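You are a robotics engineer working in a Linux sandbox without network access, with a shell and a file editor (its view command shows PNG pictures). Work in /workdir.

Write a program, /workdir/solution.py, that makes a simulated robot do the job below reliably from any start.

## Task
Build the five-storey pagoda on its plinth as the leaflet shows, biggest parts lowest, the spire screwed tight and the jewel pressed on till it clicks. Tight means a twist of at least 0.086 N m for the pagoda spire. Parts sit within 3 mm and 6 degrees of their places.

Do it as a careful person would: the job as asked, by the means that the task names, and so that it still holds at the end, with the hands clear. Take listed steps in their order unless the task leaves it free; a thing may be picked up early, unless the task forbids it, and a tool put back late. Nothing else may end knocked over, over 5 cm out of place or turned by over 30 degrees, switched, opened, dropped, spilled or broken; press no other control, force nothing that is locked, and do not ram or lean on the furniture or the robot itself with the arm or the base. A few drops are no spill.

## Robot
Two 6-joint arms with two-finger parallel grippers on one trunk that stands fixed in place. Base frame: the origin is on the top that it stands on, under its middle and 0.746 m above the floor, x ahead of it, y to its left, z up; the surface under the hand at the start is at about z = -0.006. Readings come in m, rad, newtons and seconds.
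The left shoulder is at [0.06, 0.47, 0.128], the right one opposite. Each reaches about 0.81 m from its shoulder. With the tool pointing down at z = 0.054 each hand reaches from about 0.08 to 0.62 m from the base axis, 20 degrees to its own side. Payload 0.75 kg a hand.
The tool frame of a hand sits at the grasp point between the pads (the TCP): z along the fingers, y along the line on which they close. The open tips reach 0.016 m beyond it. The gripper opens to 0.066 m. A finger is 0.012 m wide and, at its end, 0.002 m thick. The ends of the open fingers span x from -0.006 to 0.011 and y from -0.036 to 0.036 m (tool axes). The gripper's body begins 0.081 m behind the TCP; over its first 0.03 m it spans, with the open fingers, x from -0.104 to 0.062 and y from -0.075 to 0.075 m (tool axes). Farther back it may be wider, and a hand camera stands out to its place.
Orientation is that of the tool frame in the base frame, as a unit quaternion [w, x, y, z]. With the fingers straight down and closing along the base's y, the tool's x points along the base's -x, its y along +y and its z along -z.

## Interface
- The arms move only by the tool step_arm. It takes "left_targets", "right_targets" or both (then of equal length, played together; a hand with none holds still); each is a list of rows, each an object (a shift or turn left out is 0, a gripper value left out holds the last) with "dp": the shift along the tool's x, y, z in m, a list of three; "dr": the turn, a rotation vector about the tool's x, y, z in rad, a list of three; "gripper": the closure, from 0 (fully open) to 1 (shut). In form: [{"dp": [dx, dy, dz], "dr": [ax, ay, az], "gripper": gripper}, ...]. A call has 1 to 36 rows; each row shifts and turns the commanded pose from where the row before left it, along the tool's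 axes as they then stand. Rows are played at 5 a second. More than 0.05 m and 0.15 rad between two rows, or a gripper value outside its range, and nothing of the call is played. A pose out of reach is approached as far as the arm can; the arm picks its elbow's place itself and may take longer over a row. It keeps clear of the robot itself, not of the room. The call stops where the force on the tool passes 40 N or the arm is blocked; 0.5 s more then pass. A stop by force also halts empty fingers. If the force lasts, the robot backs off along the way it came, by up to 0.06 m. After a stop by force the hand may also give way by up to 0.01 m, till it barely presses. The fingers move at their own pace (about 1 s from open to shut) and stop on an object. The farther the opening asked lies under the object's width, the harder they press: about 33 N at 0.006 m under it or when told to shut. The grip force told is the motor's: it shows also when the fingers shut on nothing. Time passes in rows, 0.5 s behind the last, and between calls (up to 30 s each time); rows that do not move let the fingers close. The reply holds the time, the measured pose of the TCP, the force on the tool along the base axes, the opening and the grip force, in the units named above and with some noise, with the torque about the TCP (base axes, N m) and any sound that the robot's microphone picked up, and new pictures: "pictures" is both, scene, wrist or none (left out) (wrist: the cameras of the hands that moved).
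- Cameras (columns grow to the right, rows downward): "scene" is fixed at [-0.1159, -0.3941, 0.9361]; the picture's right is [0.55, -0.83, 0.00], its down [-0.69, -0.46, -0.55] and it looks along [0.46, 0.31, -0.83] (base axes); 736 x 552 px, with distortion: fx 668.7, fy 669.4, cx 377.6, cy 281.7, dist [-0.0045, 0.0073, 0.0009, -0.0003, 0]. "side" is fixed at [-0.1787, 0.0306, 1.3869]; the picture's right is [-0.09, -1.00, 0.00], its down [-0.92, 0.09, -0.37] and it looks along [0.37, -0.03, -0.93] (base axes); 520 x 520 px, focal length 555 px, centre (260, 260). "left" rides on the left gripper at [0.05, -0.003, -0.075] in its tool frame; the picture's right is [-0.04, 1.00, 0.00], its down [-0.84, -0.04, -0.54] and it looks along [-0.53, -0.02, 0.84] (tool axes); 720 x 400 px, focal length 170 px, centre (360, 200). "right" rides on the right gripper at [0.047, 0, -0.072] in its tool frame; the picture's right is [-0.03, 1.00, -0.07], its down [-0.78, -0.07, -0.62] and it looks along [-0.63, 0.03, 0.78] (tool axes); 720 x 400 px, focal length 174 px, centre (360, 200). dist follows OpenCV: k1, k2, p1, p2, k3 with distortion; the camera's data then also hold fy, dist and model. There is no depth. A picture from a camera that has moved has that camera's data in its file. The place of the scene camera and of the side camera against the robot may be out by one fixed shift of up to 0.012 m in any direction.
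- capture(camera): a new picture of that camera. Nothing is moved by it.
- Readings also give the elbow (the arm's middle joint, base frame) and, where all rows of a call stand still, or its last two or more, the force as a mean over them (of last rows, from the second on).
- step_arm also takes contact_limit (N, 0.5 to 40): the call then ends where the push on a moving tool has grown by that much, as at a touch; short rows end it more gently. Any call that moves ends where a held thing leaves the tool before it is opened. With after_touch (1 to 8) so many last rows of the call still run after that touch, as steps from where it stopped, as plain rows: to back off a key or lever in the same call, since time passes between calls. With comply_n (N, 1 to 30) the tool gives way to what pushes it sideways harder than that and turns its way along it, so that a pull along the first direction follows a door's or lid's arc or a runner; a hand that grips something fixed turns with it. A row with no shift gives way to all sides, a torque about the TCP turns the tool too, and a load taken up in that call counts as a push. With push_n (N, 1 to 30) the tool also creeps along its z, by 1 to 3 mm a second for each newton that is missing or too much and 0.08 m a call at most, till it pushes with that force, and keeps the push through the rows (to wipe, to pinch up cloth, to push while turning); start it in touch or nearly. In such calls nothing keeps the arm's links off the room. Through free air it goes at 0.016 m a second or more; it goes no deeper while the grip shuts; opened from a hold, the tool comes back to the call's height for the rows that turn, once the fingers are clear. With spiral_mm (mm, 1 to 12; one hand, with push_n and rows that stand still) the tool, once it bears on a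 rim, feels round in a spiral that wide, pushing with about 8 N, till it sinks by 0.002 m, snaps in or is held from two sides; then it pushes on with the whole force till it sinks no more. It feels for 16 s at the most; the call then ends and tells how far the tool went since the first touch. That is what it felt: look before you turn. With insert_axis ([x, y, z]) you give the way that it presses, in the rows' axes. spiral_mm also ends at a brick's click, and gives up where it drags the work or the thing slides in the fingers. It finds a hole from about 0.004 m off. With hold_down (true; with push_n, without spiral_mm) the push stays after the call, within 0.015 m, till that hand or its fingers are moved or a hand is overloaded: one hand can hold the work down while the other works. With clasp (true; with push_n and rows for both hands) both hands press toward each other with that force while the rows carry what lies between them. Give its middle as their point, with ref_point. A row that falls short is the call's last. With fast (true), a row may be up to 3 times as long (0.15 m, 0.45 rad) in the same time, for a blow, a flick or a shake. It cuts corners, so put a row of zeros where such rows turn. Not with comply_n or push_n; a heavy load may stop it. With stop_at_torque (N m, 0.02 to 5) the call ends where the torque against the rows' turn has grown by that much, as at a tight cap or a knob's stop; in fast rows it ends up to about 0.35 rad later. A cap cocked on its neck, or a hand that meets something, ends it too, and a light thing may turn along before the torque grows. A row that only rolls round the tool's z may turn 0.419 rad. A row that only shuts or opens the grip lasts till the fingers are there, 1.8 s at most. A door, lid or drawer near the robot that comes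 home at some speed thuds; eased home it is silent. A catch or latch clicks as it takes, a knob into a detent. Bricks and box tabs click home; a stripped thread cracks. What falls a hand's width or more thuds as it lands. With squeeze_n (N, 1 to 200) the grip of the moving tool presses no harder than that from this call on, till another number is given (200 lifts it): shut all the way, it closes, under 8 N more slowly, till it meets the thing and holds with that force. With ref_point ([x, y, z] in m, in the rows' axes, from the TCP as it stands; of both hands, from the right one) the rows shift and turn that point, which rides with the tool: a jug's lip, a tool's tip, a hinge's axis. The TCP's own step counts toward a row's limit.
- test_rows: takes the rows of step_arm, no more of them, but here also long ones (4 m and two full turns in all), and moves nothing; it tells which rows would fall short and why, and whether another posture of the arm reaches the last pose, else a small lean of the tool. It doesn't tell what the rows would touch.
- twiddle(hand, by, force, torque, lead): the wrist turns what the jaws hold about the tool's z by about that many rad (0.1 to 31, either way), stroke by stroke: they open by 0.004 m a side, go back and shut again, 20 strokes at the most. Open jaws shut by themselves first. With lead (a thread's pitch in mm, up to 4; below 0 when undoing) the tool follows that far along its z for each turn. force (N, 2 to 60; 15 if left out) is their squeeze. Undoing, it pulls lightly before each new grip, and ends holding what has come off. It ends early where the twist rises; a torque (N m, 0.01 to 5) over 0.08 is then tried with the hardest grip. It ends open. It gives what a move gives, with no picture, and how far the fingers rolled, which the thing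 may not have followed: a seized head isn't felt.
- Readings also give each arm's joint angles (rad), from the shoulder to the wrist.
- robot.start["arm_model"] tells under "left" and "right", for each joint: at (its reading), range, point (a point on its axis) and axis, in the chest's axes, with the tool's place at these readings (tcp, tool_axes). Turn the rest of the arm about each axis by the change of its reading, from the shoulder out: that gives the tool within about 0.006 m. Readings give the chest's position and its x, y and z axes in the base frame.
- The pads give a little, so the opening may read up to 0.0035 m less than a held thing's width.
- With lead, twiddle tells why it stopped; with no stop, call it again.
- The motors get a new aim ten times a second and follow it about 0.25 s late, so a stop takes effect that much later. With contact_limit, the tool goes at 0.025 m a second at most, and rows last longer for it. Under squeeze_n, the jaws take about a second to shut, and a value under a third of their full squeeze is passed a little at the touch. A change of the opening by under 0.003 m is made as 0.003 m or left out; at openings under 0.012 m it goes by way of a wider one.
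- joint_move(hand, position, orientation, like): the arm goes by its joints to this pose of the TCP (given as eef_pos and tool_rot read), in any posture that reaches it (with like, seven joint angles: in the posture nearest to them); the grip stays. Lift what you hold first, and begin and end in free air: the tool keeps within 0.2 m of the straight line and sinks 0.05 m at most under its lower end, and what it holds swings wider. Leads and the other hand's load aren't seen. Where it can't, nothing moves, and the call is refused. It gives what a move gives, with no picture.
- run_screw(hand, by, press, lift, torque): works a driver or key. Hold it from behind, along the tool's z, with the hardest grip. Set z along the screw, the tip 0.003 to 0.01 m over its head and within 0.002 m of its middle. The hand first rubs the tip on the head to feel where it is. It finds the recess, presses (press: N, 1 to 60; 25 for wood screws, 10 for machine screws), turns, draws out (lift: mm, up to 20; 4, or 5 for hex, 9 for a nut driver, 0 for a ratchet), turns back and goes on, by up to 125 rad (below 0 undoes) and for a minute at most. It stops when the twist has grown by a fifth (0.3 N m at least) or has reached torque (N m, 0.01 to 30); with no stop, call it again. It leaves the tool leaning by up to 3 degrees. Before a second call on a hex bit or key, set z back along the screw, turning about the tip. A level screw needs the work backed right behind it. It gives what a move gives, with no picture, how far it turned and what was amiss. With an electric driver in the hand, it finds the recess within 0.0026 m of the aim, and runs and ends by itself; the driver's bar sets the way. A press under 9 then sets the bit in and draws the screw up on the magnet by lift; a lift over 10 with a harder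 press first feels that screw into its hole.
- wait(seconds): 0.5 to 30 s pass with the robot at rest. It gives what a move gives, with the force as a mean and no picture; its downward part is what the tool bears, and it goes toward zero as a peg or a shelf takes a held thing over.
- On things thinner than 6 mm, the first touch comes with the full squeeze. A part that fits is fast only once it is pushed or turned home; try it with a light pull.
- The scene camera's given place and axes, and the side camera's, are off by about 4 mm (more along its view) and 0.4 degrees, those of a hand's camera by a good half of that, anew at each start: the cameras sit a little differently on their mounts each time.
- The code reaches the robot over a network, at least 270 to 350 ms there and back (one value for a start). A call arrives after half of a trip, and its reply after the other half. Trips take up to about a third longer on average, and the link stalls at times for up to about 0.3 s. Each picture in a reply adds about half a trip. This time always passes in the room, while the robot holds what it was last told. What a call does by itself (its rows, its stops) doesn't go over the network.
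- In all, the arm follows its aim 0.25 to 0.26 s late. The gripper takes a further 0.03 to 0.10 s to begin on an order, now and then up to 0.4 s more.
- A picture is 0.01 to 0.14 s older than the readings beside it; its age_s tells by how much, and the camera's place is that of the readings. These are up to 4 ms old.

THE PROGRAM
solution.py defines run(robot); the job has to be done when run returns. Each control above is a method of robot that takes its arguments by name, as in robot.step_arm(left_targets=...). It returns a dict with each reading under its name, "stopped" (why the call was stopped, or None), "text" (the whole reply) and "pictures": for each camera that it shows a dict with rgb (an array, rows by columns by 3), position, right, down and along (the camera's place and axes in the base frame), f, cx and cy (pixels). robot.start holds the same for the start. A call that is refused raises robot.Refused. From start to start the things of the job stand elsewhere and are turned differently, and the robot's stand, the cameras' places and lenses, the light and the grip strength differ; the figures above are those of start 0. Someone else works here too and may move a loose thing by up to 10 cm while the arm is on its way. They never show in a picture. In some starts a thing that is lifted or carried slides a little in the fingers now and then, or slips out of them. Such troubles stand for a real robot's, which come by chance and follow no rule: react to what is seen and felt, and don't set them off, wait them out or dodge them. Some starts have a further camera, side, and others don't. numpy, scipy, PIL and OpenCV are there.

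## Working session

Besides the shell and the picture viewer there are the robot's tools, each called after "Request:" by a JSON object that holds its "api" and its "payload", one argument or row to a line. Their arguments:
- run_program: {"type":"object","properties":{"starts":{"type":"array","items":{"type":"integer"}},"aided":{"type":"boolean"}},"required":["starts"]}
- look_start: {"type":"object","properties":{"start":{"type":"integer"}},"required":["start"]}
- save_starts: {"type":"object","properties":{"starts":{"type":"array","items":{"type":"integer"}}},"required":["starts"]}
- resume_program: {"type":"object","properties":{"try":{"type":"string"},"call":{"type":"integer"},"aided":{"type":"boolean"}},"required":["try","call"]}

Start 0 reads:
time_s: 0.0
left_eef_pos: [0.3948, 0.4702, 0.2034]
left_tool_rot: [-0.007, 0.004, 1.0, 0.002]
left_ft_force: [-0.8, -0.6, 0.6]
left_wrist_torque: [0.01, -0.01, 0.04]
left_finger_gap: 0.066
left_grip_force: 0.0
left_joint angles: [0.002, -0.068, 0.0, 1.733, -0.003, 1.491, -0.005]
left_elbow: [0.099, 0.4698, 0.4309]
right_eef_pos: [0.3518, -0.4823, 0.2983]
right_tool_rot: [-0.006, -0.001, 1.0, 0.001]
right_ft_force: [0.2, -0.3, 0.7]
right_wrist_torque: [-0.03, 0.03, -0.02]
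right_finger_gap: 0.066
right_grip_force: 0.0
right_joint angles: [-0.044, -0.192, 0.0, 1.548, 0.0, 1.799, -0.045]
right_elbow: [0.061, -0.47, 0.4338]
chest position: [-0.0, 0.0, 0.128]
chest axes: [[1.0, 0.0004, 0.0], [-0.0004, 1.0, 0.0], [0.0, 0.0, 1.0]]
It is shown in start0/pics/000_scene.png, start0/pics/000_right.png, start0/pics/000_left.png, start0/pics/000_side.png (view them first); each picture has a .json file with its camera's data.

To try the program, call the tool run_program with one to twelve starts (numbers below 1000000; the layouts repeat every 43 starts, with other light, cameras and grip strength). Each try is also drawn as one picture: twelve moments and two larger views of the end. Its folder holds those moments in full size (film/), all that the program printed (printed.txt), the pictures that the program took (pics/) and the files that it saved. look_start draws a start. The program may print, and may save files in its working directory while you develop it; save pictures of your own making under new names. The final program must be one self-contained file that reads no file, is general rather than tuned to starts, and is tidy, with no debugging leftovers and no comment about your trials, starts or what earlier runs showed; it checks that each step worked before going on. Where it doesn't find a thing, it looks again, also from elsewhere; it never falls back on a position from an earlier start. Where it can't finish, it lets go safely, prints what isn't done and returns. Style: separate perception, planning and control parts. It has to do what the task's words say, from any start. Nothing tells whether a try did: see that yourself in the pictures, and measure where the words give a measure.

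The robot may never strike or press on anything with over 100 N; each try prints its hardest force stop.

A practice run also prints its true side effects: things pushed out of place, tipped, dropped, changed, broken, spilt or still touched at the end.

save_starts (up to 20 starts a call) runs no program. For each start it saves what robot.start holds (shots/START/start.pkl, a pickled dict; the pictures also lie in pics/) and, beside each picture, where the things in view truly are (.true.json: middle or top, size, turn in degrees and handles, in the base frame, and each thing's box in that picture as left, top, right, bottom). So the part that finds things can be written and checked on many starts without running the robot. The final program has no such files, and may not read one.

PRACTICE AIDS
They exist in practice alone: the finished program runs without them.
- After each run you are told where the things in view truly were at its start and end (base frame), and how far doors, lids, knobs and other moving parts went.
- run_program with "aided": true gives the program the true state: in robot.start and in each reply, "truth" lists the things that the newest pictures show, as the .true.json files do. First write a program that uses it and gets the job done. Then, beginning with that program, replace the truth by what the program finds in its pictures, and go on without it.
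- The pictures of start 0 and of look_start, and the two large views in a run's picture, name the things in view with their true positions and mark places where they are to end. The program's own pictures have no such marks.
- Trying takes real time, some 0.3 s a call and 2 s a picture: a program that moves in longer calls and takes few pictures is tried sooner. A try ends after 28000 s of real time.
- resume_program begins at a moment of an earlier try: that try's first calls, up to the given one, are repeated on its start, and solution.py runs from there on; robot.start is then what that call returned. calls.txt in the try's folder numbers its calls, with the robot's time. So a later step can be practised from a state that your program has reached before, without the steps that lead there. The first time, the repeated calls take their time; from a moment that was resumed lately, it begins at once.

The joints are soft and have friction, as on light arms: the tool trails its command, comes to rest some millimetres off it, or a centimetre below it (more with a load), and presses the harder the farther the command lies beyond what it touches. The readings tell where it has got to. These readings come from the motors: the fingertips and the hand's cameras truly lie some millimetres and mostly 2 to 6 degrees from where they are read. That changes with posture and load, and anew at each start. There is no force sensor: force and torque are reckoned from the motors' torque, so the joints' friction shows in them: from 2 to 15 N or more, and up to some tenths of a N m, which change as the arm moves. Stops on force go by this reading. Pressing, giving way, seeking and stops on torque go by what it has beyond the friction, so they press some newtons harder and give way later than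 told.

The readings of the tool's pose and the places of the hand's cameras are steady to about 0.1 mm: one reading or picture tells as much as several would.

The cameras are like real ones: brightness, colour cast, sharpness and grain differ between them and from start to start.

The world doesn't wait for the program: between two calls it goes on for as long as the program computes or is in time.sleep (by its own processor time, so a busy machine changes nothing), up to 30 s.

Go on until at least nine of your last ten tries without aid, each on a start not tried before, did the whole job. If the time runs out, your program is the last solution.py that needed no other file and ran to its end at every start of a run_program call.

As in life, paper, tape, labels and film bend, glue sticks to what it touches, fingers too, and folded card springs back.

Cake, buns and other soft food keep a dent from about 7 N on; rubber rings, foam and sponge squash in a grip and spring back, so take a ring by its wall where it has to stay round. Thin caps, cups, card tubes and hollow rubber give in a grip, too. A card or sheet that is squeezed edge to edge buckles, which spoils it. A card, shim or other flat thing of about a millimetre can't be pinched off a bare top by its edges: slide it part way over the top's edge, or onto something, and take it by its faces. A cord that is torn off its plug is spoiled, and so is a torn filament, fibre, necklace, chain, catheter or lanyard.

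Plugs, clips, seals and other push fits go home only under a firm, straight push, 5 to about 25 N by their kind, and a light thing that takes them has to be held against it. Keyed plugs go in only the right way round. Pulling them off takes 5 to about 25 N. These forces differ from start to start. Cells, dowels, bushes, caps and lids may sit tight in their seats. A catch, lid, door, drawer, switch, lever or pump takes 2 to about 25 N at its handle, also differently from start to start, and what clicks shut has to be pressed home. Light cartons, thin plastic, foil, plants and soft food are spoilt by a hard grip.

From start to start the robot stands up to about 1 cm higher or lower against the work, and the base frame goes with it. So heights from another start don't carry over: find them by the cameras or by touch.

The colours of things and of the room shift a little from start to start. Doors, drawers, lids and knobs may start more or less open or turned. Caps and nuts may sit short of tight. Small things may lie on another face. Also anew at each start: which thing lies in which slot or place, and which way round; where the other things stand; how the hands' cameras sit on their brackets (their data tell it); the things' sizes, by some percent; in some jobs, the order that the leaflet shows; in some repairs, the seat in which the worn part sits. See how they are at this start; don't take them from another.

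```bash
cd /workdir; ls -laR . | head -60; cat start0/pics/*.json; nproc; free -g; python3 -c "import cv2, scipy, numpy; print(cv2.__version__, scipy.__version__, numpy.__version__)"; pip list 2>/dev/null
```

```text
.:
total 16
drwxr-xr-x  4 agent agent 4096 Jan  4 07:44 .
drwxr-xr-x 22 root  root  4096 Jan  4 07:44 ..
drwxr-xr-x  2 agent agent 4096 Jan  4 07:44 pics
drwxr-xr-x  3 agent agent 4096 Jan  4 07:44 start0

./pics:
total 8
drwxr-xr-x 2 agent agent 4096 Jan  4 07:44 .
drwxr-xr-x 4 agent agent 4096 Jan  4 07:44 ..

./start0:
total 12
drwxr-xr-x 3 agent agent 4096 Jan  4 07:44 .
drwxr-xr-x 4 agent agent 4096 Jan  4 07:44 ..
drwxr-xr-x 2 agent agent 4096 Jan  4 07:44 pics

./start0/pics:
total 1876
drwxr-xr-x 2 agent agent   4096 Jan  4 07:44 .
drwxr-xr-x 3 agent agent   4096 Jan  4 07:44 ..
-rw-r--r-- 1 agent agent    199 Jan  1  1970 000_left.json
-rw-r--r-- 1 agent agent 414890 Jan  1  1970 000_left.png
-rw-r--r-- 1 agent agent    196 Jan  1  1970 000_right.json
-rw-r--r-- 1 agent agent 358033 Jan  1  1970 000_right.png
-rw-r--r-- 1 agent agent    277 Jan  1  1970 000_scene.json
-rw-r--r-- 1 agent agent 661539 Jan  1  1970 000_scene.png
-rw-r--r-- 1 agent agent    200 Jan  1  1970 000_side.json
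-rw-r--r-- 1 agent agent 452833 Jan  1  1970 000_side.png
{"position": [0.3462, 0.4669, 0.2779], "right": [0.0497, 0.9988, 0.0057], "down": [0.8504, -0.0453, 0.5242], "along": [0.5239, -0.0211, -0.8516], "f": 169.6, "cx": 360.0, "cy": 200.0, "age_s": 0.042}{"position": [0.3051, -0.4824, 0.3713], "right": [0.0334, 0.9971, 0.0672], "down": [0.785, -0.0678, 0.6158], "along": [0.6186, 0.0322, -0.785], "f": 174.3, "cx": 360.0, "cy": 200.0, "age_s": 0.04}{"position": [-0.1159, -0.3941, 0.9361], "right": [0.5543, -0.8323, 0.0], "down": [-0.693, -0.4615, -0.5538], "along": [0.4609, 0.307, -0.8327], "f": 668.7, "cx": 377.6, "cy": 281.7, "fy": 669.4, "dist": [-0.0045, 0.0073, 0.0009, -0.0003, 0], "model": "radial", "age_s": 0.029}{"position": [-0.1787, 0.0306, 1.3869], "right": [-0.0931, -0.9957, 0.0], "down": [-0.9237, 0.0863, -0.3732], "along": [0.3716, -0.0347, -0.9277], "f": 555.1, "cx": 260.0, "cy": 260.0, "age_s": 0.038}2
               total        used        free      shared  buff/cache   available
Mem:               3           0           3           0           0           3
Swap:              0           0           0
4.12.0 1.16.1 2.3.5
```

View /workdir/start0/pics/000_scene.png

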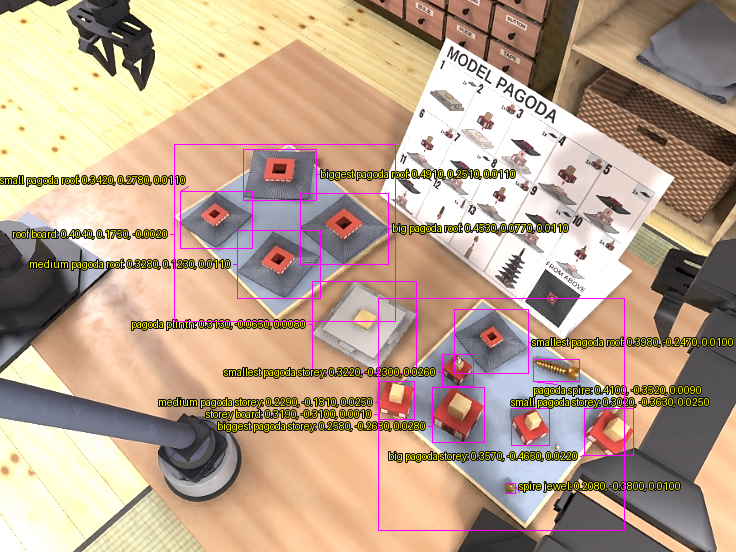

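View /workdir/start0/pics/000_right.png

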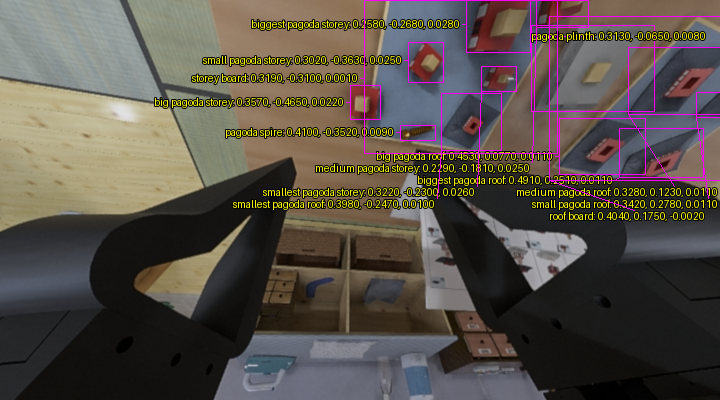

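View /workdir/start0/pics/000_left.png

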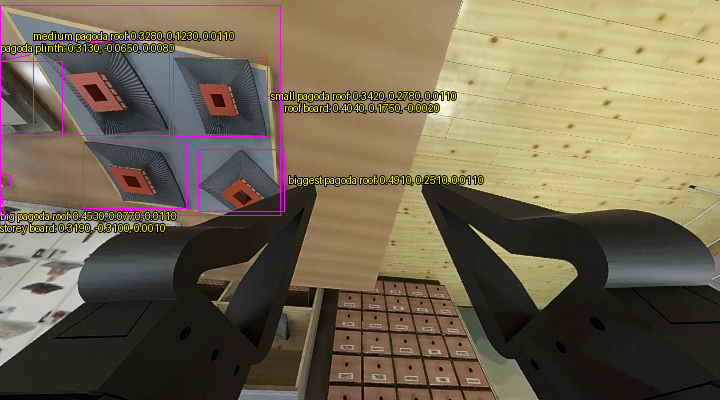

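View /workdir/start0/pics/000_side.png

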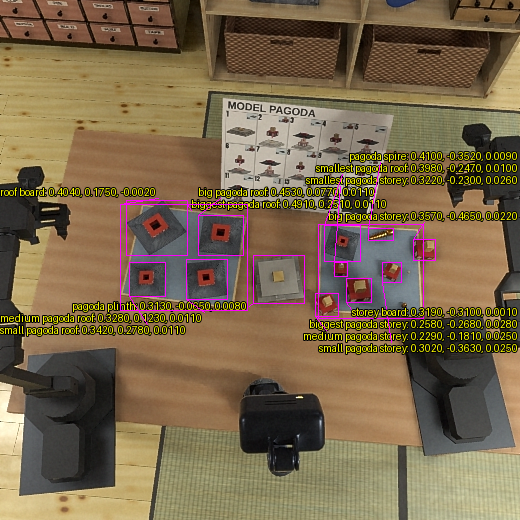

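Request:
{"api": "save_starts", "payload": {
  "starts": [0,1,2,3,4,5,6,7,8,9,10,11,12,13,14,15,16,17,18,19]
}}

```text
shots/0: start.pkl, pics/000_scene.true.json, pics/000_right.true.json, pics/000_left.true.json, pics/000_side.true.json
shots/1: start.pkl, pics/000_scene.true.json, pics/000_right.true.json, pics/000_left.true.json, pics/000_side.true.json
shots/2: start.pkl, pics/000_scene.true.json, pics/000_right.true.json, pics/000_left.true.json, pics/000_side.true.json
shots/3: start.pkl, pics/000_scene.true.json, pics/000_right.true.json, pics/000_left.true.json, pics/000_side.true.json
shots/4: start.pkl, pics/000_scene.true.json, pics/000_right.true.json, pics/000_left.true.json, pics/000_side.true.json
shots/5: start.pkl, pics/000_scene.true.json, pics/000_right.true.json, pics/000_left.true.json, pics/000_side.true.json
shots/6: start.pkl, pics/000_scene.true.json, pics/000_right.true.json, pics/000_left.true.json, pics/000_side.true.json
shots/7: start.pkl, pics/000_scene.true.json, pics/000_right.true.json, pics/000_left.true.json, pics/000_side.true.json
shots/8: start.pkl, pics/000_scene.true.json, pics/000_right.true.json, pics/000_left.true.json, pics/000_side.true.json
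shots/9: start.pkl, pics/000_scene.true.json, pics/000_right.true.json, pics/000_left.true.json, pics/000_side.true.json
shots/10: start.pkl, pics/000_scene.true.json, pics/000_right.true.json, pics/000_left.true.json, pics/000_side.true.json
shots/11: start.pkl, pics/000_scene.true.json, pics/000_right.true.json, pics/000_left.true.json, pics/000_side.true.json
shots/12: start.pkl, pics/000_scene.true.json, pics/000_right.true.json, pics/000_left.true.json, pics/000_side.true.json
shots/13: start.pkl, pics/000_scene.true.json, pics/000_right.true.json, pics/000_left.true.json, pics/000_side.true.json
shots/14: start.pkl, pics/000_scene.true.json, pics/000_right.true.json, pics/000_left.true.json, pics/000_side.true.json
shots/15: start.pkl, pics/000_scene.true.json, pics/000_right.true.json, pics/000_left.true.json, pics/000_side.true.json
shots/16: start.pkl, pics/000_scene.true.json, pics/000_right.true.json, pics/000_left.true.json, pics/000_side.true.json
shots/17: start.pkl, pics/000_scene.true.json, pics/000_right.true.json, pics/000_left.true.json, pics/000_side.true.json
shots/18: start.pkl, pics/000_scene.true.json, pics/000_right.true.json, pics/000_left.true.json, pics/000_side.true.json
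shots/19: start.pkl, pics/000_scene.true.json, pics/000_right.true.json, pics/000_left.true.json, pics/000_side.true.json
```

```bash
cd /workdir; ls -la shots/0 shots/0/pics; cat shots/0/pics/000_scene.true.json; python3 -c "
import pickle
s=pickle.load(open('shots/0/start.pkl','rb'))
for k,v in s.items():
    if k=='pictures':
        for c,p in v.items(): print(c,{a:(b.shape if a=='rgb' else b) for a,b in p.items()})
    else: print(k,':',v)
"
```

```text
shots/0:
total 3688
drwxr-xr-x  3 agent agent    4096 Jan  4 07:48 .
drwxr-xr-x 22 agent agent    4096 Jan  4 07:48 ..
drwxr-xr-x  2 agent agent    4096 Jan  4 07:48 pics
-rw-r--r--  1 agent agent 3763201 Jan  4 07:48 start.pkl

shots/0/pics:
total 1868
drwxr-xr-x 2 agent agent   4096 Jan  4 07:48 .
drwxr-xr-x 3 agent agent   4096 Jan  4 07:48 ..
-rw-r--r-- 1 agent agent    199 Jan  1  1970 000_left.json
-rw-r--r-- 1 agent agent 416186 Jan  1  1970 000_left.png
-rw-r--r-- 1 agent agent   2454 Jan  1  1970 000_left.true.json
-rw-r--r-- 1 agent agent    196 Jan  1  1970 000_right.json
-rw-r--r-- 1 agent agent 346588 Jan  1  1970 000_right.png
-rw-r--r-- 1 agent agent   2654 Jan  1  1970 000_right.true.json
-rw-r--r-- 1 agent agent    277 Jan  1  1970 000_scene.json
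-rw-r--r-- 1 agent agent 652555 Jan  1  1970 000_scene.png
-rw-r--r-- 1 agent agent   2701 Jan  1  1970 000_scene.true.json
-rw-r--r-- 1 agent agent    200 Jan  1  1970 000_side.json
-rw-r--r-- 1 agent agent 446516 Jan  1  1970 000_side.png
-rw-r--r-- 1 agent agent   2672 Jan  1  1970 000_side.true.json
{"time_s": 0.0, "things": [{"name": "pagoda plinth", "centre": [0.313, -0.065, 0.008], "size": [0.121, 0.121, 0.029], "yaw": -89.0, "tilt": 0, "foot_top_z": [-0.006, 0.022], "box": [312, 281, 416, 373]}, {"name": "biggest pagoda storey", "centre": [0.258, -0.268, 0.028], "size": [0.054, 0.054, 0.055], "yaw": -180.0, "tilt": 0, "foot_top_z": [0.001, 0.056], "box": [432, 387, 484, 442]}, {"name": "biggest pagoda roof", "centre": [0.491, 0.251, 0.011], "size": [0.119, 0.119, 0.019], "yaw": -149.0, "tilt": 0, "foot_top_z": [0.002, 0.02], "box": [243, 149, 316, 200]}, {"name": "big pagoda storey", "centre": [0.357, -0.465, 0.022], "size": [0.048, 0.048, 0.047], "yaw": -5.0, "tilt": 13, "foot_top_z": [-0.006, 0.051], "box": [584, 408, 633, 455]}, {"name": "big pagoda roof", "centre": [0.453, 0.077, 0.011], "size": [0.11, 0.11, 0.019], "yaw": 79.0, "tilt": 0, "foot_top_z": [0.002, 0.02], "box": [300, 193, 388, 264]}, {"name": "medium pagoda storey", "centre": [0.229, -0.181, 0.025], "size": [0.043, 0.043, 0.047], "yaw": -161.0, "tilt": 0, "foot_top_z": [0.001, 0.048], "box": [379, 381, 414, 419]}, {"name": "medium pagoda roof", "centre": [0.328, 0.123, 0.011], "size": [0.1, 0.1, 0.019], "yaw": 92.0, "tilt": 0, "foot_top_z": [0.002, 0.02], "box": [237, 230, 320, 298]}, {"name": "small pagoda storey", "centre": [0.302, -0.363, 0.025], "size": [0.037, 0.037, 0.047], "yaw": -31.0, "tilt": 0, "foot_top_z": [0.001, 0.048], "box": [511, 408, 549, 445]}, {"name": "small pagoda roof", "centre":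 [0.342, 0.278, 0.011], "size": [0.091, 0.091, 0.019], "yaw": -4.0, "tilt": 0, "foot_top_z": [0.002, 0.02], "box": [180, 191, 252, 248]}, {"name": "smallest pagoda storey", "centre": [0.322, -0.23, 0.026], "size": [0.032, 0.032, 0.05], "yaw": -98.0, "tilt": 0, "foot_top_z": [0.001, 0.051], "box": [442, 354, 473, 386]}, {"name": "smallest pagoda roof", "centre": [0.398, -0.247, 0.01], "size": [0.082, 0.082, 0.019], "yaw": 67.0, "tilt": 0, "foot_top_z": [0.001, 0.02], "box": [454, 309, 528, 373]}, {"name": "pagoda spire", "centre": [0.41, -0.352, 0.009], "size": [0.02, 0.02, 0.068], "yaw": -177.0, "tilt": 94, "foot_top_z": [-0.007, 0.025], "box": [533, 359, 579, 381]}, {"name": "spire jewel", "centre": [0.208, -0.38, 0.01], "size": [0.013, 0.013, 0.018], "yaw": 172.0, "tilt": 0, "foot_top_z": [0.001, 0.019], "box": [505, 483, 515, 493]}, {"name": "storey board", "centre": [0.319, -0.31, 0.001], "size": [0.269, 0.251, 0.015], "yaw": -99.0, "tilt": 0, "foot_top_z": [-0.006, 0.008], "box": [378, 298, 624, 530]}, {"name": "roof board", "centre": [0.404, 0.175, -0.002], "size": [0.297, 0.267, 0.008], "yaw": -103.0, "tilt": 0, "foot_top_z": [-0.006, 0.002], "box": [174, 144, 395, 321]}]}stopped : None
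text : time_s: 0.0
left_eef_pos: [0.3948, 0.4702, 0.2034]
left_tool_rot: [-0.007, 0.004, 1.0, 0.002]
left_ft_force: [-0.8, -0.6, 0.6]
left_wrist_torque: [0.01, -0.01, 0.04]
left_finger_gap: 0.066
left_grip_force: 0.0
left_joint angles: [0.002, -0.068, 0.0, 1.733, -0.003, 1.491, -0.005]
left_elbow: [0.099, 0.4698, 0.4309]
right_eef_pos: [0.3518, -0.4823, 0.2983]
right_tool_rot: [-0.006, -0.001, 1.0, 0.001]
right_ft_force: [0.2, -0.3, 0.7]
right_wrist_torque: [-0.03, 0.03, -0.02]
right_finger_gap: 0.066
right_grip_force: 0.0
right_joint angles: [-0.044, -0.192, 0.0, 1.548, 0.0, 1.799, -0.045]
right_elbow: [0.061, -0.47, 0.4338]
chest position: [-0.0, 0.0, 0.128]
chest axes: [[1.0, 0.0004, 0.0], [-0.0004, 1.0, 0.0], [0.0, 0.0, 1.0]]
time_s : 0.0
left_eef_pos : [0.3948, 0.4702, 0.2034]
left_tool_rot : [-0.007, 0.004, 1.0, 0.002]
left_ft_force : [-0.8, -0.6, 0.6]
left_wrist_torque : [0.01, -0.01, 0.04]
left_finger_gap : 0.066
left_grip_force : 0.0
left_joint angles : [0.002, -0.068, 0.0, 1.733, -0.003, 1.491, -0.005]
left_elbow : [0.099, 0.4698, 0.4309]
right_eef_pos : [0.3518, -0.4823, 0.2983]
right_tool_rot : [-0.006, -0.001, 1.0, 0.001]
right_ft_force : [0.2, -0.3, 0.7]
right_wrist_torque : [-0.03, 0.03, -0.02]
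right_finger_gap : 0.066
right_grip_force : 0.0
right_joint angles : [-0.044, -0.192, 0.0, 1.548, 0.0, 1.799, -0.045]
right_elbow : [0.061, -0.47, 0.4338]
chest position : [-0.0, 0.0, 0.128]
chest axes : [[1.0, 0.0004, 0.0], [-0.0004, 1.0, 0.0], [0.0, 0.0, 1.0]]
scene {'position': array([-0.1159, -0.3941,  0.9361]), 'right': array([ 0.5543, -0.8323,  0.    ]), 'down': array([-0.693 , -0.4615, -0.5538]), 'along': array([ 0.4609,  0.307 , -0.8327]), 'f': 668.7, 'cx': 377.6, 'cy': 281.7, 'fy': 669.4, 'dist': array([-0.0045,  0.0073,  0.0009, -0.0003,  0.    ]), 'model': 'radial', 'age_s': 0.029, 'rgb': (552, 736, 3)}
right {'position': array([ 0.3051, -0.4824,  0.3713]), 'right': array([0.0334, 0.9971, 0.0672]), 'down': array([ 0.785 , -0.0678,  0.6158]), 'along': array([ 0.6186,  0.0322, -0.785 ]), 'f': 174.3, 'cx': 360.0, 'cy': 200.0, 'age_s': 0.04, 'rgb': (400, 720, 3)}
left {'position': array([0.3462, 0.4669, 0.2779]), 'right': array([0.0497, 0.9988, 0.0057]), 'down': array([ 0.8504, -0.0453,  0.5242]), 'along': array([ 0.5239, -0.0211, -0.8516]), 'f': 169.6, 'cx': 360.0, 'cy': 200.0, 'age_s': 0.042, 'rgb': (400, 720, 3)}
side {'position': array([-0.1787,  0.0306,  1.3869]), 'right': array([-0.0931, -0.9957,  0.    ]), 'down': array([-0.9237,  0.0863, -0.3732]), 'along': array([ 0.3716, -0.0347, -0.9277]), 'f': 555.1, 'cx': 260.0, 'cy': 260.0, 'age_s': 0.038, 'rgb': (520, 520, 3)}
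arm_model : {'left': {'at': [0.00262, -0.0672, 0.0, 1.73241, -0.00349, 1.49121, -0.00489], 'range': [[-3.05433, 3.05433], [-1.81514, 1.22173], [0.0, 0.0], [0.03491, 3.10669], [-3.05433, 3.05433], [-1.8326, 2.19911], [-3.05433, 3.05433]], 'point': [[0.06, 0.47, -0.048], [0.06, 0.47, 0.0], [0.06, 0.47, 0.0], [0.0993, 0.4699, 0.3034], [0.2984, 0.4694, 0.2845], [0.3979, 0.4691, 0.2751], [0.3964, 0.4695, 0.1704]], 'axis': [[0.0, 0.0, -1.0], [0.0026, 1.0, 0.0], [0.0, 0.0, 0.0], [0.0026, 1.0, 0.0], [-0.9955, 0.0026, 0.0943], [0.0029, 1.0, 0.0034], [0.0148, -0.0035, 0.9999]], 'slides': [False, False, False, False, False, False, False], 'tcp': [0.395, 0.4698, 0.0754], 'tool_axes': [[-0.9999, 0.0069, 0.0141], [0.007, 1.0, 0.0033], [-0.014, 0.0034, -0.9999]]}, 'right': {'at': [-0.04363, -0.19216, 0.0, 1.54758, 0.00087, 1.79874, -0.0452], 'range': [[-3.05433, 3.05433], [-1.81514, 1.22173], [0.0, 0.0], [0.03491, 3.10669], [-3.05433, 3.05433], [-1.8326, 2.19911], [-3.05433, 3.05433]], 'point': [[0.06, -0.47, -0.048], [0.06, -0.47, 0.0], [0.06, -0.47, 0.0], [0.0611, -0.4701, 0.3059], [0.2563, -0.4786, 0.3487], [0.3539, -0.4828, 0.37], [0.3526, -0.4827, 0.2653]], 'axis': [[0.0, 0.0, 1.0], [0.0436, 0.999, 0.0], [0.0, 0.0, 0.0], [0.0436, 0.999, 0.0], [0.9759, -0.0426, 0.2138], [0.0435, 0.9991, 0.0008], [-0.0123, 0.0013, -0.9999]], 'slides': [False, False, False, False, False, False, False], 'tcp': [0.3515, -0.4826, 0.1703], 'tool_axes': [[-0.9999, -0.001, 0.0115], [-0.001, 1.0, 0.0014], [-0.0115, 0.0013, -0.9999]]}}
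```

Request:
{"api": "save_starts", "payload": {
  "starts": [20,21,22,23,24,25,26,27,28,29,30,31,32,33,34,35,36,37,38,39]
}}

```text
shots/20: start.pkl, pics/000_scene.true.json, pics/000_right.true.json, pics/000_left.true.json, pics/000_side.true.json
shots/21: start.pkl, pics/000_scene.true.json, pics/000_right.true.json, pics/000_left.true.json, pics/000_side.true.json
shots/22: start.pkl, pics/000_scene.true.json, pics/000_right.true.json, pics/000_left.true.json, pics/000_side.true.json
shots/23: start.pkl, pics/000_scene.true.json, pics/000_right.true.json, pics/000_left.true.json, pics/000_side.true.json
shots/24: start.pkl, pics/000_scene.true.json, pics/000_right.true.json, pics/000_left.true.json, pics/000_side.true.json
shots/25: start.pkl, pics/000_scene.true.json, pics/000_right.true.json, pics/000_left.true.json, pics/000_side.true.json
shots/26: start.pkl, pics/000_scene.true.json, pics/000_right.true.json, pics/000_left.true.json, pics/000_side.true.json
shots/27: start.pkl, pics/000_scene.true.json, pics/000_right.true.json, pics/000_left.true.json, pics/000_side.true.json
shots/28: start.pkl, pics/000_scene.true.json, pics/000_right.true.json, pics/000_left.true.json, pics/000_side.true.json
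shots/29: start.pkl, pics/000_scene.true.json, pics/000_right.true.json, pics/000_left.true.json, pics/000_side.true.json
shots/30: start.pkl, pics/000_scene.true.json, pics/000_right.true.json, pics/000_left.true.json, pics/000_side.true.json
shots/31: start.pkl, pics/000_scene.true.json, pics/000_right.true.json, pics/000_left.true.json, pics/000_side.true.json
shots/32: start.pkl, pics/000_scene.true.json, pics/000_right.true.json, pics/000_left.true.json, pics/000_side.true.json
shots/33: start.pkl, pics/000_scene.true.json, pics/000_right.true.json, pics/000_left.true.json, pics/000_side.true.json
shots/34: start.pkl, pics/000_scene.true.json, pics/000_right.true.json, pics/000_left.true.json, pics/000_side.true.json
shots/35: start.pkl, pics/000_scene.true.json, pics/000_right.true.json, pics/000_left.true.json, pics/000_side.true.json
shots/36: start.pkl, pics/000_scene.true.json, pics/000_right.true.json, pics/000_left.true.json, pics/000_side.true.json
shots/37: start.pkl, pics/000_scene.true.json, pics/000_right.true.json, pics/000_left.true.json, pics/000_side.true.json
shots/38: start.pkl, pics/000_scene.true.json, pics/000_right.true.json, pics/000_left.true.json, pics/000_side.true.json
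shots/39: start.pkl, pics/000_scene.true.json, pics/000_right.true.json, pics/000_left.true.json, pics/000_side.true.json
```

```bash
cd /workdir; mkdir -p view; cat > tools_sheet.py <<'E'
import pickle,sys,numpy as np,cv2,json
def load(i): return pickle.load(open(f'/workdir/shots/{i}/start.pkl','rb'))
def save(name,img): cv2.imwrite('/workdir/view/'+name,cv2.cvtColor(img,cv2.COLOR_RGB2BGR))
E
python3 -c "
from tools_sheet import *
s=load(0); im=s['pictures']['scene']['rgb']
save('leaf.png',cv2.resize(im[30:345,375:680],None,fx=4,fy=4,interpolation=cv2.INTER_CUBIC))
save('parts.png',cv2.resize(im[270:540,300:650],None,fx=4,fy=4,interpolation=cv2.INTER_CUBIC))
ims=[load(i)['pictures']['scene']['rgb'] for i in range(1,7)]
save('sheet.png',np.vstack([np.hstack(ims[i:i+2]) for i in (0,2,4)]))
for i in range(40):
    s=load(i)
    print(i,list(s['pictures']),s['pictures']['scene']['position'],s['pictures']['scene']['f'],s['pictures']['scene']['rgb'].shape,s['pictures']['left']['rgb'].shape,s['pictures']['left']['f'],s['left_eef_pos'],s['right_eef_pos'])
"
```

```text
0 ['scene', 'right', 'left', 'side'] [-0.1159 -0.3941  0.9361] 668.7 (552, 736, 3) (400, 720, 3) 169.6 [0.3948, 0.4702, 0.2034] [0.3518, -0.4823, 0.2983]
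1 ['scene', 'right', 'left', 'side'] [ 0.6962 -0.6413  0.6634] 663.4 (552, 736, 3) (400, 720, 3) 185.6 [0.2839, 0.0479, 0.2673] [0.3537, -0.301, 0.236]
2 ['scene', 'right', 'left', 'side'] [-0.2208 -0.3257  0.8733] 695.5 (552, 736, 3) (400, 720, 3) 179.0 [0.286, 0.0364, 0.2588] [0.4116, -0.3473, 0.2472]
3 ['scene', 'right', 'left', 'side'] [-0.5629  1.0209  1.3059] 729.2 (552, 736, 3) (400, 720, 3) 164.3 [0.2874, 0.0014, 0.2142] [0.3459, -0.2899, 0.2643]
4 ['scene', 'right', 'left', 'side'] [-0.8385  1.616   1.2183] 758.8 (552, 736, 3) (400, 720, 3) 179.4 [0.3943, 0.4697, 0.203] [0.3125, -0.4438, 0.3341]
5 ['scene', 'right', 'left', 'side'] [0.2105 0.7757 0.7865] 653.5 (552, 736, 3) (400, 720, 3) 167.6 [0.3964, 0.4697, 0.2811] [0.3841, -0.4231, 0.2881]
6 ['scene', 'right', 'left', 'side'] [-0.2312  0.6247  0.6285] 622.3 (552, 736, 3) (400, 720, 3) 160.9 [0.3949, 0.4708, 0.2029] [0.3514, -0.363, 0.3082]
7 ['scene', 'right', 'left', 'side'] [-0.3573 -0.3803  0.7046] 736.5 (552, 736, 3) (400, 720, 3) 165.0 [0.3381, 0.0958, 0.2139] [0.2809, -0.215, 0.3256]
8 ['scene', 'right', 'left', 'side'] [-0.2598 -0.3781  0.7957] 735.7 (552, 736, 3) (400, 720, 3) 180.2 [0.3513, 0.0291, 0.2108] [0.3202, -0.2686, 0.2857]
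9 ['scene', 'right', 'left', 'side'] [-0.7395  0.8849  1.1945] 722.0 (552, 736, 3) (400, 720, 3) 166.6 [0.2883, 0.0094, 0.2093] [0.2745, -0.2234, 0.3134]
10 ['scene', 'right', 'left', 'side'] [-0.0684  0.5481  0.9086] 593.7 (552, 736, 3) (400, 720, 3) 195.5 [0.3506, 0.0338, 0.2109] [0.3362, -0.3734, 0.3183]
11 ['scene', 'right', 'left', 'side'] [-0.0668  0.47    0.9326] 595.1 (552, 736, 3) (400, 720, 3) 194.4 [0.3951, 0.4694, 0.2031] [0.3112, -0.2787, 0.3218]
12 ['scene', 'right', 'left', 'side'] [0.8311 0.5042 0.7928] 578.8 (552, 736, 3) (400, 720, 3) 184.1 [0.2877, -0.0066, 0.2062] [0.3113, -0.2791, 0.3013]
13 ['scene', 'right', 'left', 'side'] [ 0.0459 -0.9932  1.    ] 736.5 (552, 736, 3) (400, 720, 3) 167.6 [0.2879, -0.0008, 0.2091] [0.3763, -0.4453, 0.2644]
14 ['scene', 'right', 'left', 'side'] [-0.359   1.0008  0.7978] 743.8 (552, 736, 3) (400, 720, 3) 189.9 [0.3346, 0.1104, 0.2135] [0.3176, -0.1508, 0.2142]
15 ['scene', 'right', 'left', 'side'] [-0.932   0.6927  1.1222] 743.8 (552, 736, 3) (400, 720, 3) 185.5 [0.2879, 0.0017, 0.2092] [0.3614, -0.3795, 0.2574]
16 ['scene', 'right', 'left', 'side'] [-0.2934  1.2165  1.2237] 751.3 (552, 736, 3) (400, 720, 3) 188.7 [0.3945, 0.4694, 0.2027] [0.369, -0.4632, 0.3129]
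17 ['scene', 'right', 'left', 'side'] [ 1.0967 -0.7052  0.7807] 729.2 (552, 736, 3) (400, 720, 3) 172.9 [0.3425, 0.0827, 0.2147] [0.2993, -0.1869, 0.2823]
18 ['scene', 'right', 'left', 'side'] [-0.3872 -0.3946  0.6326] 752.6 (552, 736, 3) (400, 720, 3) 196.7 [0.3452, 0.0708, 0.2125] [0.2924, -0.1978, 0.271]
19 ['scene', 'right', 'left', 'side'] [-0.305  -0.3425  0.7979] 711.0 (552, 736, 3) (400, 720, 3) 186.2 [0.3428, 0.0796, 0.2084] [0.3509, -0.2245, 0.2092]
20 ['scene', 'right', 'left', 'side'] [-0.2623 -0.5546  0.6311] 736.5 (552, 736, 3) (400, 720, 3) 167.7 [0.2879, 0.0118, 0.208] [0.3164, -0.273, 0.2486]
21 ['scene', 'right', 'left', 'side'] [-0.2429 -0.4538  0.7651] 608.4 (552, 736, 3) (400, 720, 3) 186.1 [0.3502, 0.0373, 0.2097] [0.2696, -0.2292, 0.3313]
22 ['scene', 'right', 'left', 'side'] [ 0.8557 -0.2515  0.8496] 686.5 (552, 736, 3) (400, 720, 3) 178.2 [0.3519, 0.0274, 0.215] [0.3134, -0.2765, 0.2951]
23 ['scene', 'right', 'left', 'side'] [-0.2817 -0.4779  0.7866] 751.3 (552, 736, 3) (400, 720, 3) 176.6 [0.3516, 0.0255, 0.2056] [0.3122, -0.2776, 0.33]
24 ['scene', 'right', 'left', 'side'] [-0.072  -0.3718  0.906 ] 648.8 (552, 736, 3) (400, 720, 3) 193.1 [0.3456, 0.0664, 0.2059] [0.3705, -0.191, 0.2069]
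25 ['scene', 'right', 'left', 'side'] [ 0.9308 -0.0034  0.8137] 654.9 (552, 736, 3) (400, 720, 3) 163.5 [0.3489, 0.0478, 0.2092] [0.3947, -0.3207, 0.2109]
26 ['scene', 'right', 'left', 'side'] [ 0.8686 -0.4636  0.6983] 650.4 (552, 736, 3) (400, 720, 3) 187.1 [0.2872, 0.0184, 0.2124] [0.2764, -0.2202, 0.328]
27 ['scene', 'right', 'left', 'side'] [-0.1688 -0.3899  0.917 ] 563.6 (552, 736, 3) (400, 720, 3) 174.8 [0.3497, 0.0428, 0.2037] [0.319, -0.3669, 0.2338]
28 ['scene', 'right', 'left', 'side'] [-0.2771  0.5538  1.193 ] 736.5 (552, 736, 3) (400, 720, 3) 190.3 [0.2879, -0.0082, 0.2101] [0.3138, -0.3122, 0.2476]
29 ['scene', 'right', 'left', 'side'] [-0.3958 -0.3666  1.1976] 736.5 (552, 736, 3) (400, 720, 3) 195.3 [0.3946, 0.4697, 0.2118] [0.3929, -0.36, 0.2168]
30 ['scene', 'right', 'left', 'side'] [-0.2295 -0.5705  0.6601] 751.3 (552, 736, 3) (400, 720, 3) 170.6 [0.3495, 0.045, 0.2092] [0.3808, -0.2645, 0.2107]
31 ['scene', 'right', 'left', 'side'] [ 0.9127 -0.6445  1.0105] 758.8 (552, 736, 3) (400, 720, 3) 201.5 [0.3353, 0.1083, 0.2063] [0.3171, -0.1532, 0.246]
32 ['scene', 'right', 'left', 'side'] [-0.2026 -0.4793  0.7452] 653.4 (552, 736, 3) (400, 720, 3) 173.7 [0.3413, 0.0856, 0.2057] [0.3293, -0.2563, 0.207]
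33 ['scene', 'right', 'left', 'side'] [0.8139 0.2235 0.8769] 574.4 (552, 736, 3) (400, 720, 3) 169.7 [0.3514, 0.0321, 0.2141] [0.3008, -0.2907, 0.3325]
34 ['scene', 'right', 'left', 'side'] [-0.1594  0.6048  0.8351] 621.2 (552, 736, 3) (400, 720, 3) 170.5 [0.2877, 0.0131, 0.2066] [0.2958, -0.2952, 0.3155]
35 ['scene', 'right', 'left', 'side'] [-0.0918 -0.428   0.8722] 685.9 (552, 736, 3) (400, 720, 3) 168.3 [0.3431, 0.0799, 0.2338] [0.4112, -0.2653, 0.2122]
36 ['scene', 'right', 'left', 'side'] [-0.2802 -0.4139  0.7758] 660.7 (552, 736, 3) (400, 720, 3) 191.8 [0.2879, 0.0098, 0.2051] [0.3619, -0.3407, 0.2937]
37 ['scene', 'right', 'left', 'side'] [-0.1751 -0.3754  0.9131] 509.6 (552, 736, 3) (400, 720, 3) 192.2 [0.3517, 0.0259, 0.2049] [0.3443, -0.3536, 0.3023]
38 ['scene', 'right', 'left', 'side'] [-0.2983  0.7382  1.0542] 736.5 (552, 736, 3) (400, 720, 3) 178.0 [0.3455, 0.0674, 0.2046] [0.3195, -0.1491, 0.2062]
39 ['scene', 'right', 'left', 'side'] [-0.2443 -0.4555  0.7579] 558.4 (552, 736, 3) (400, 720, 3) 170.3 [0.351, 0.0271, 0.2082] [0.4236, -0.2904, 0.2095]
```

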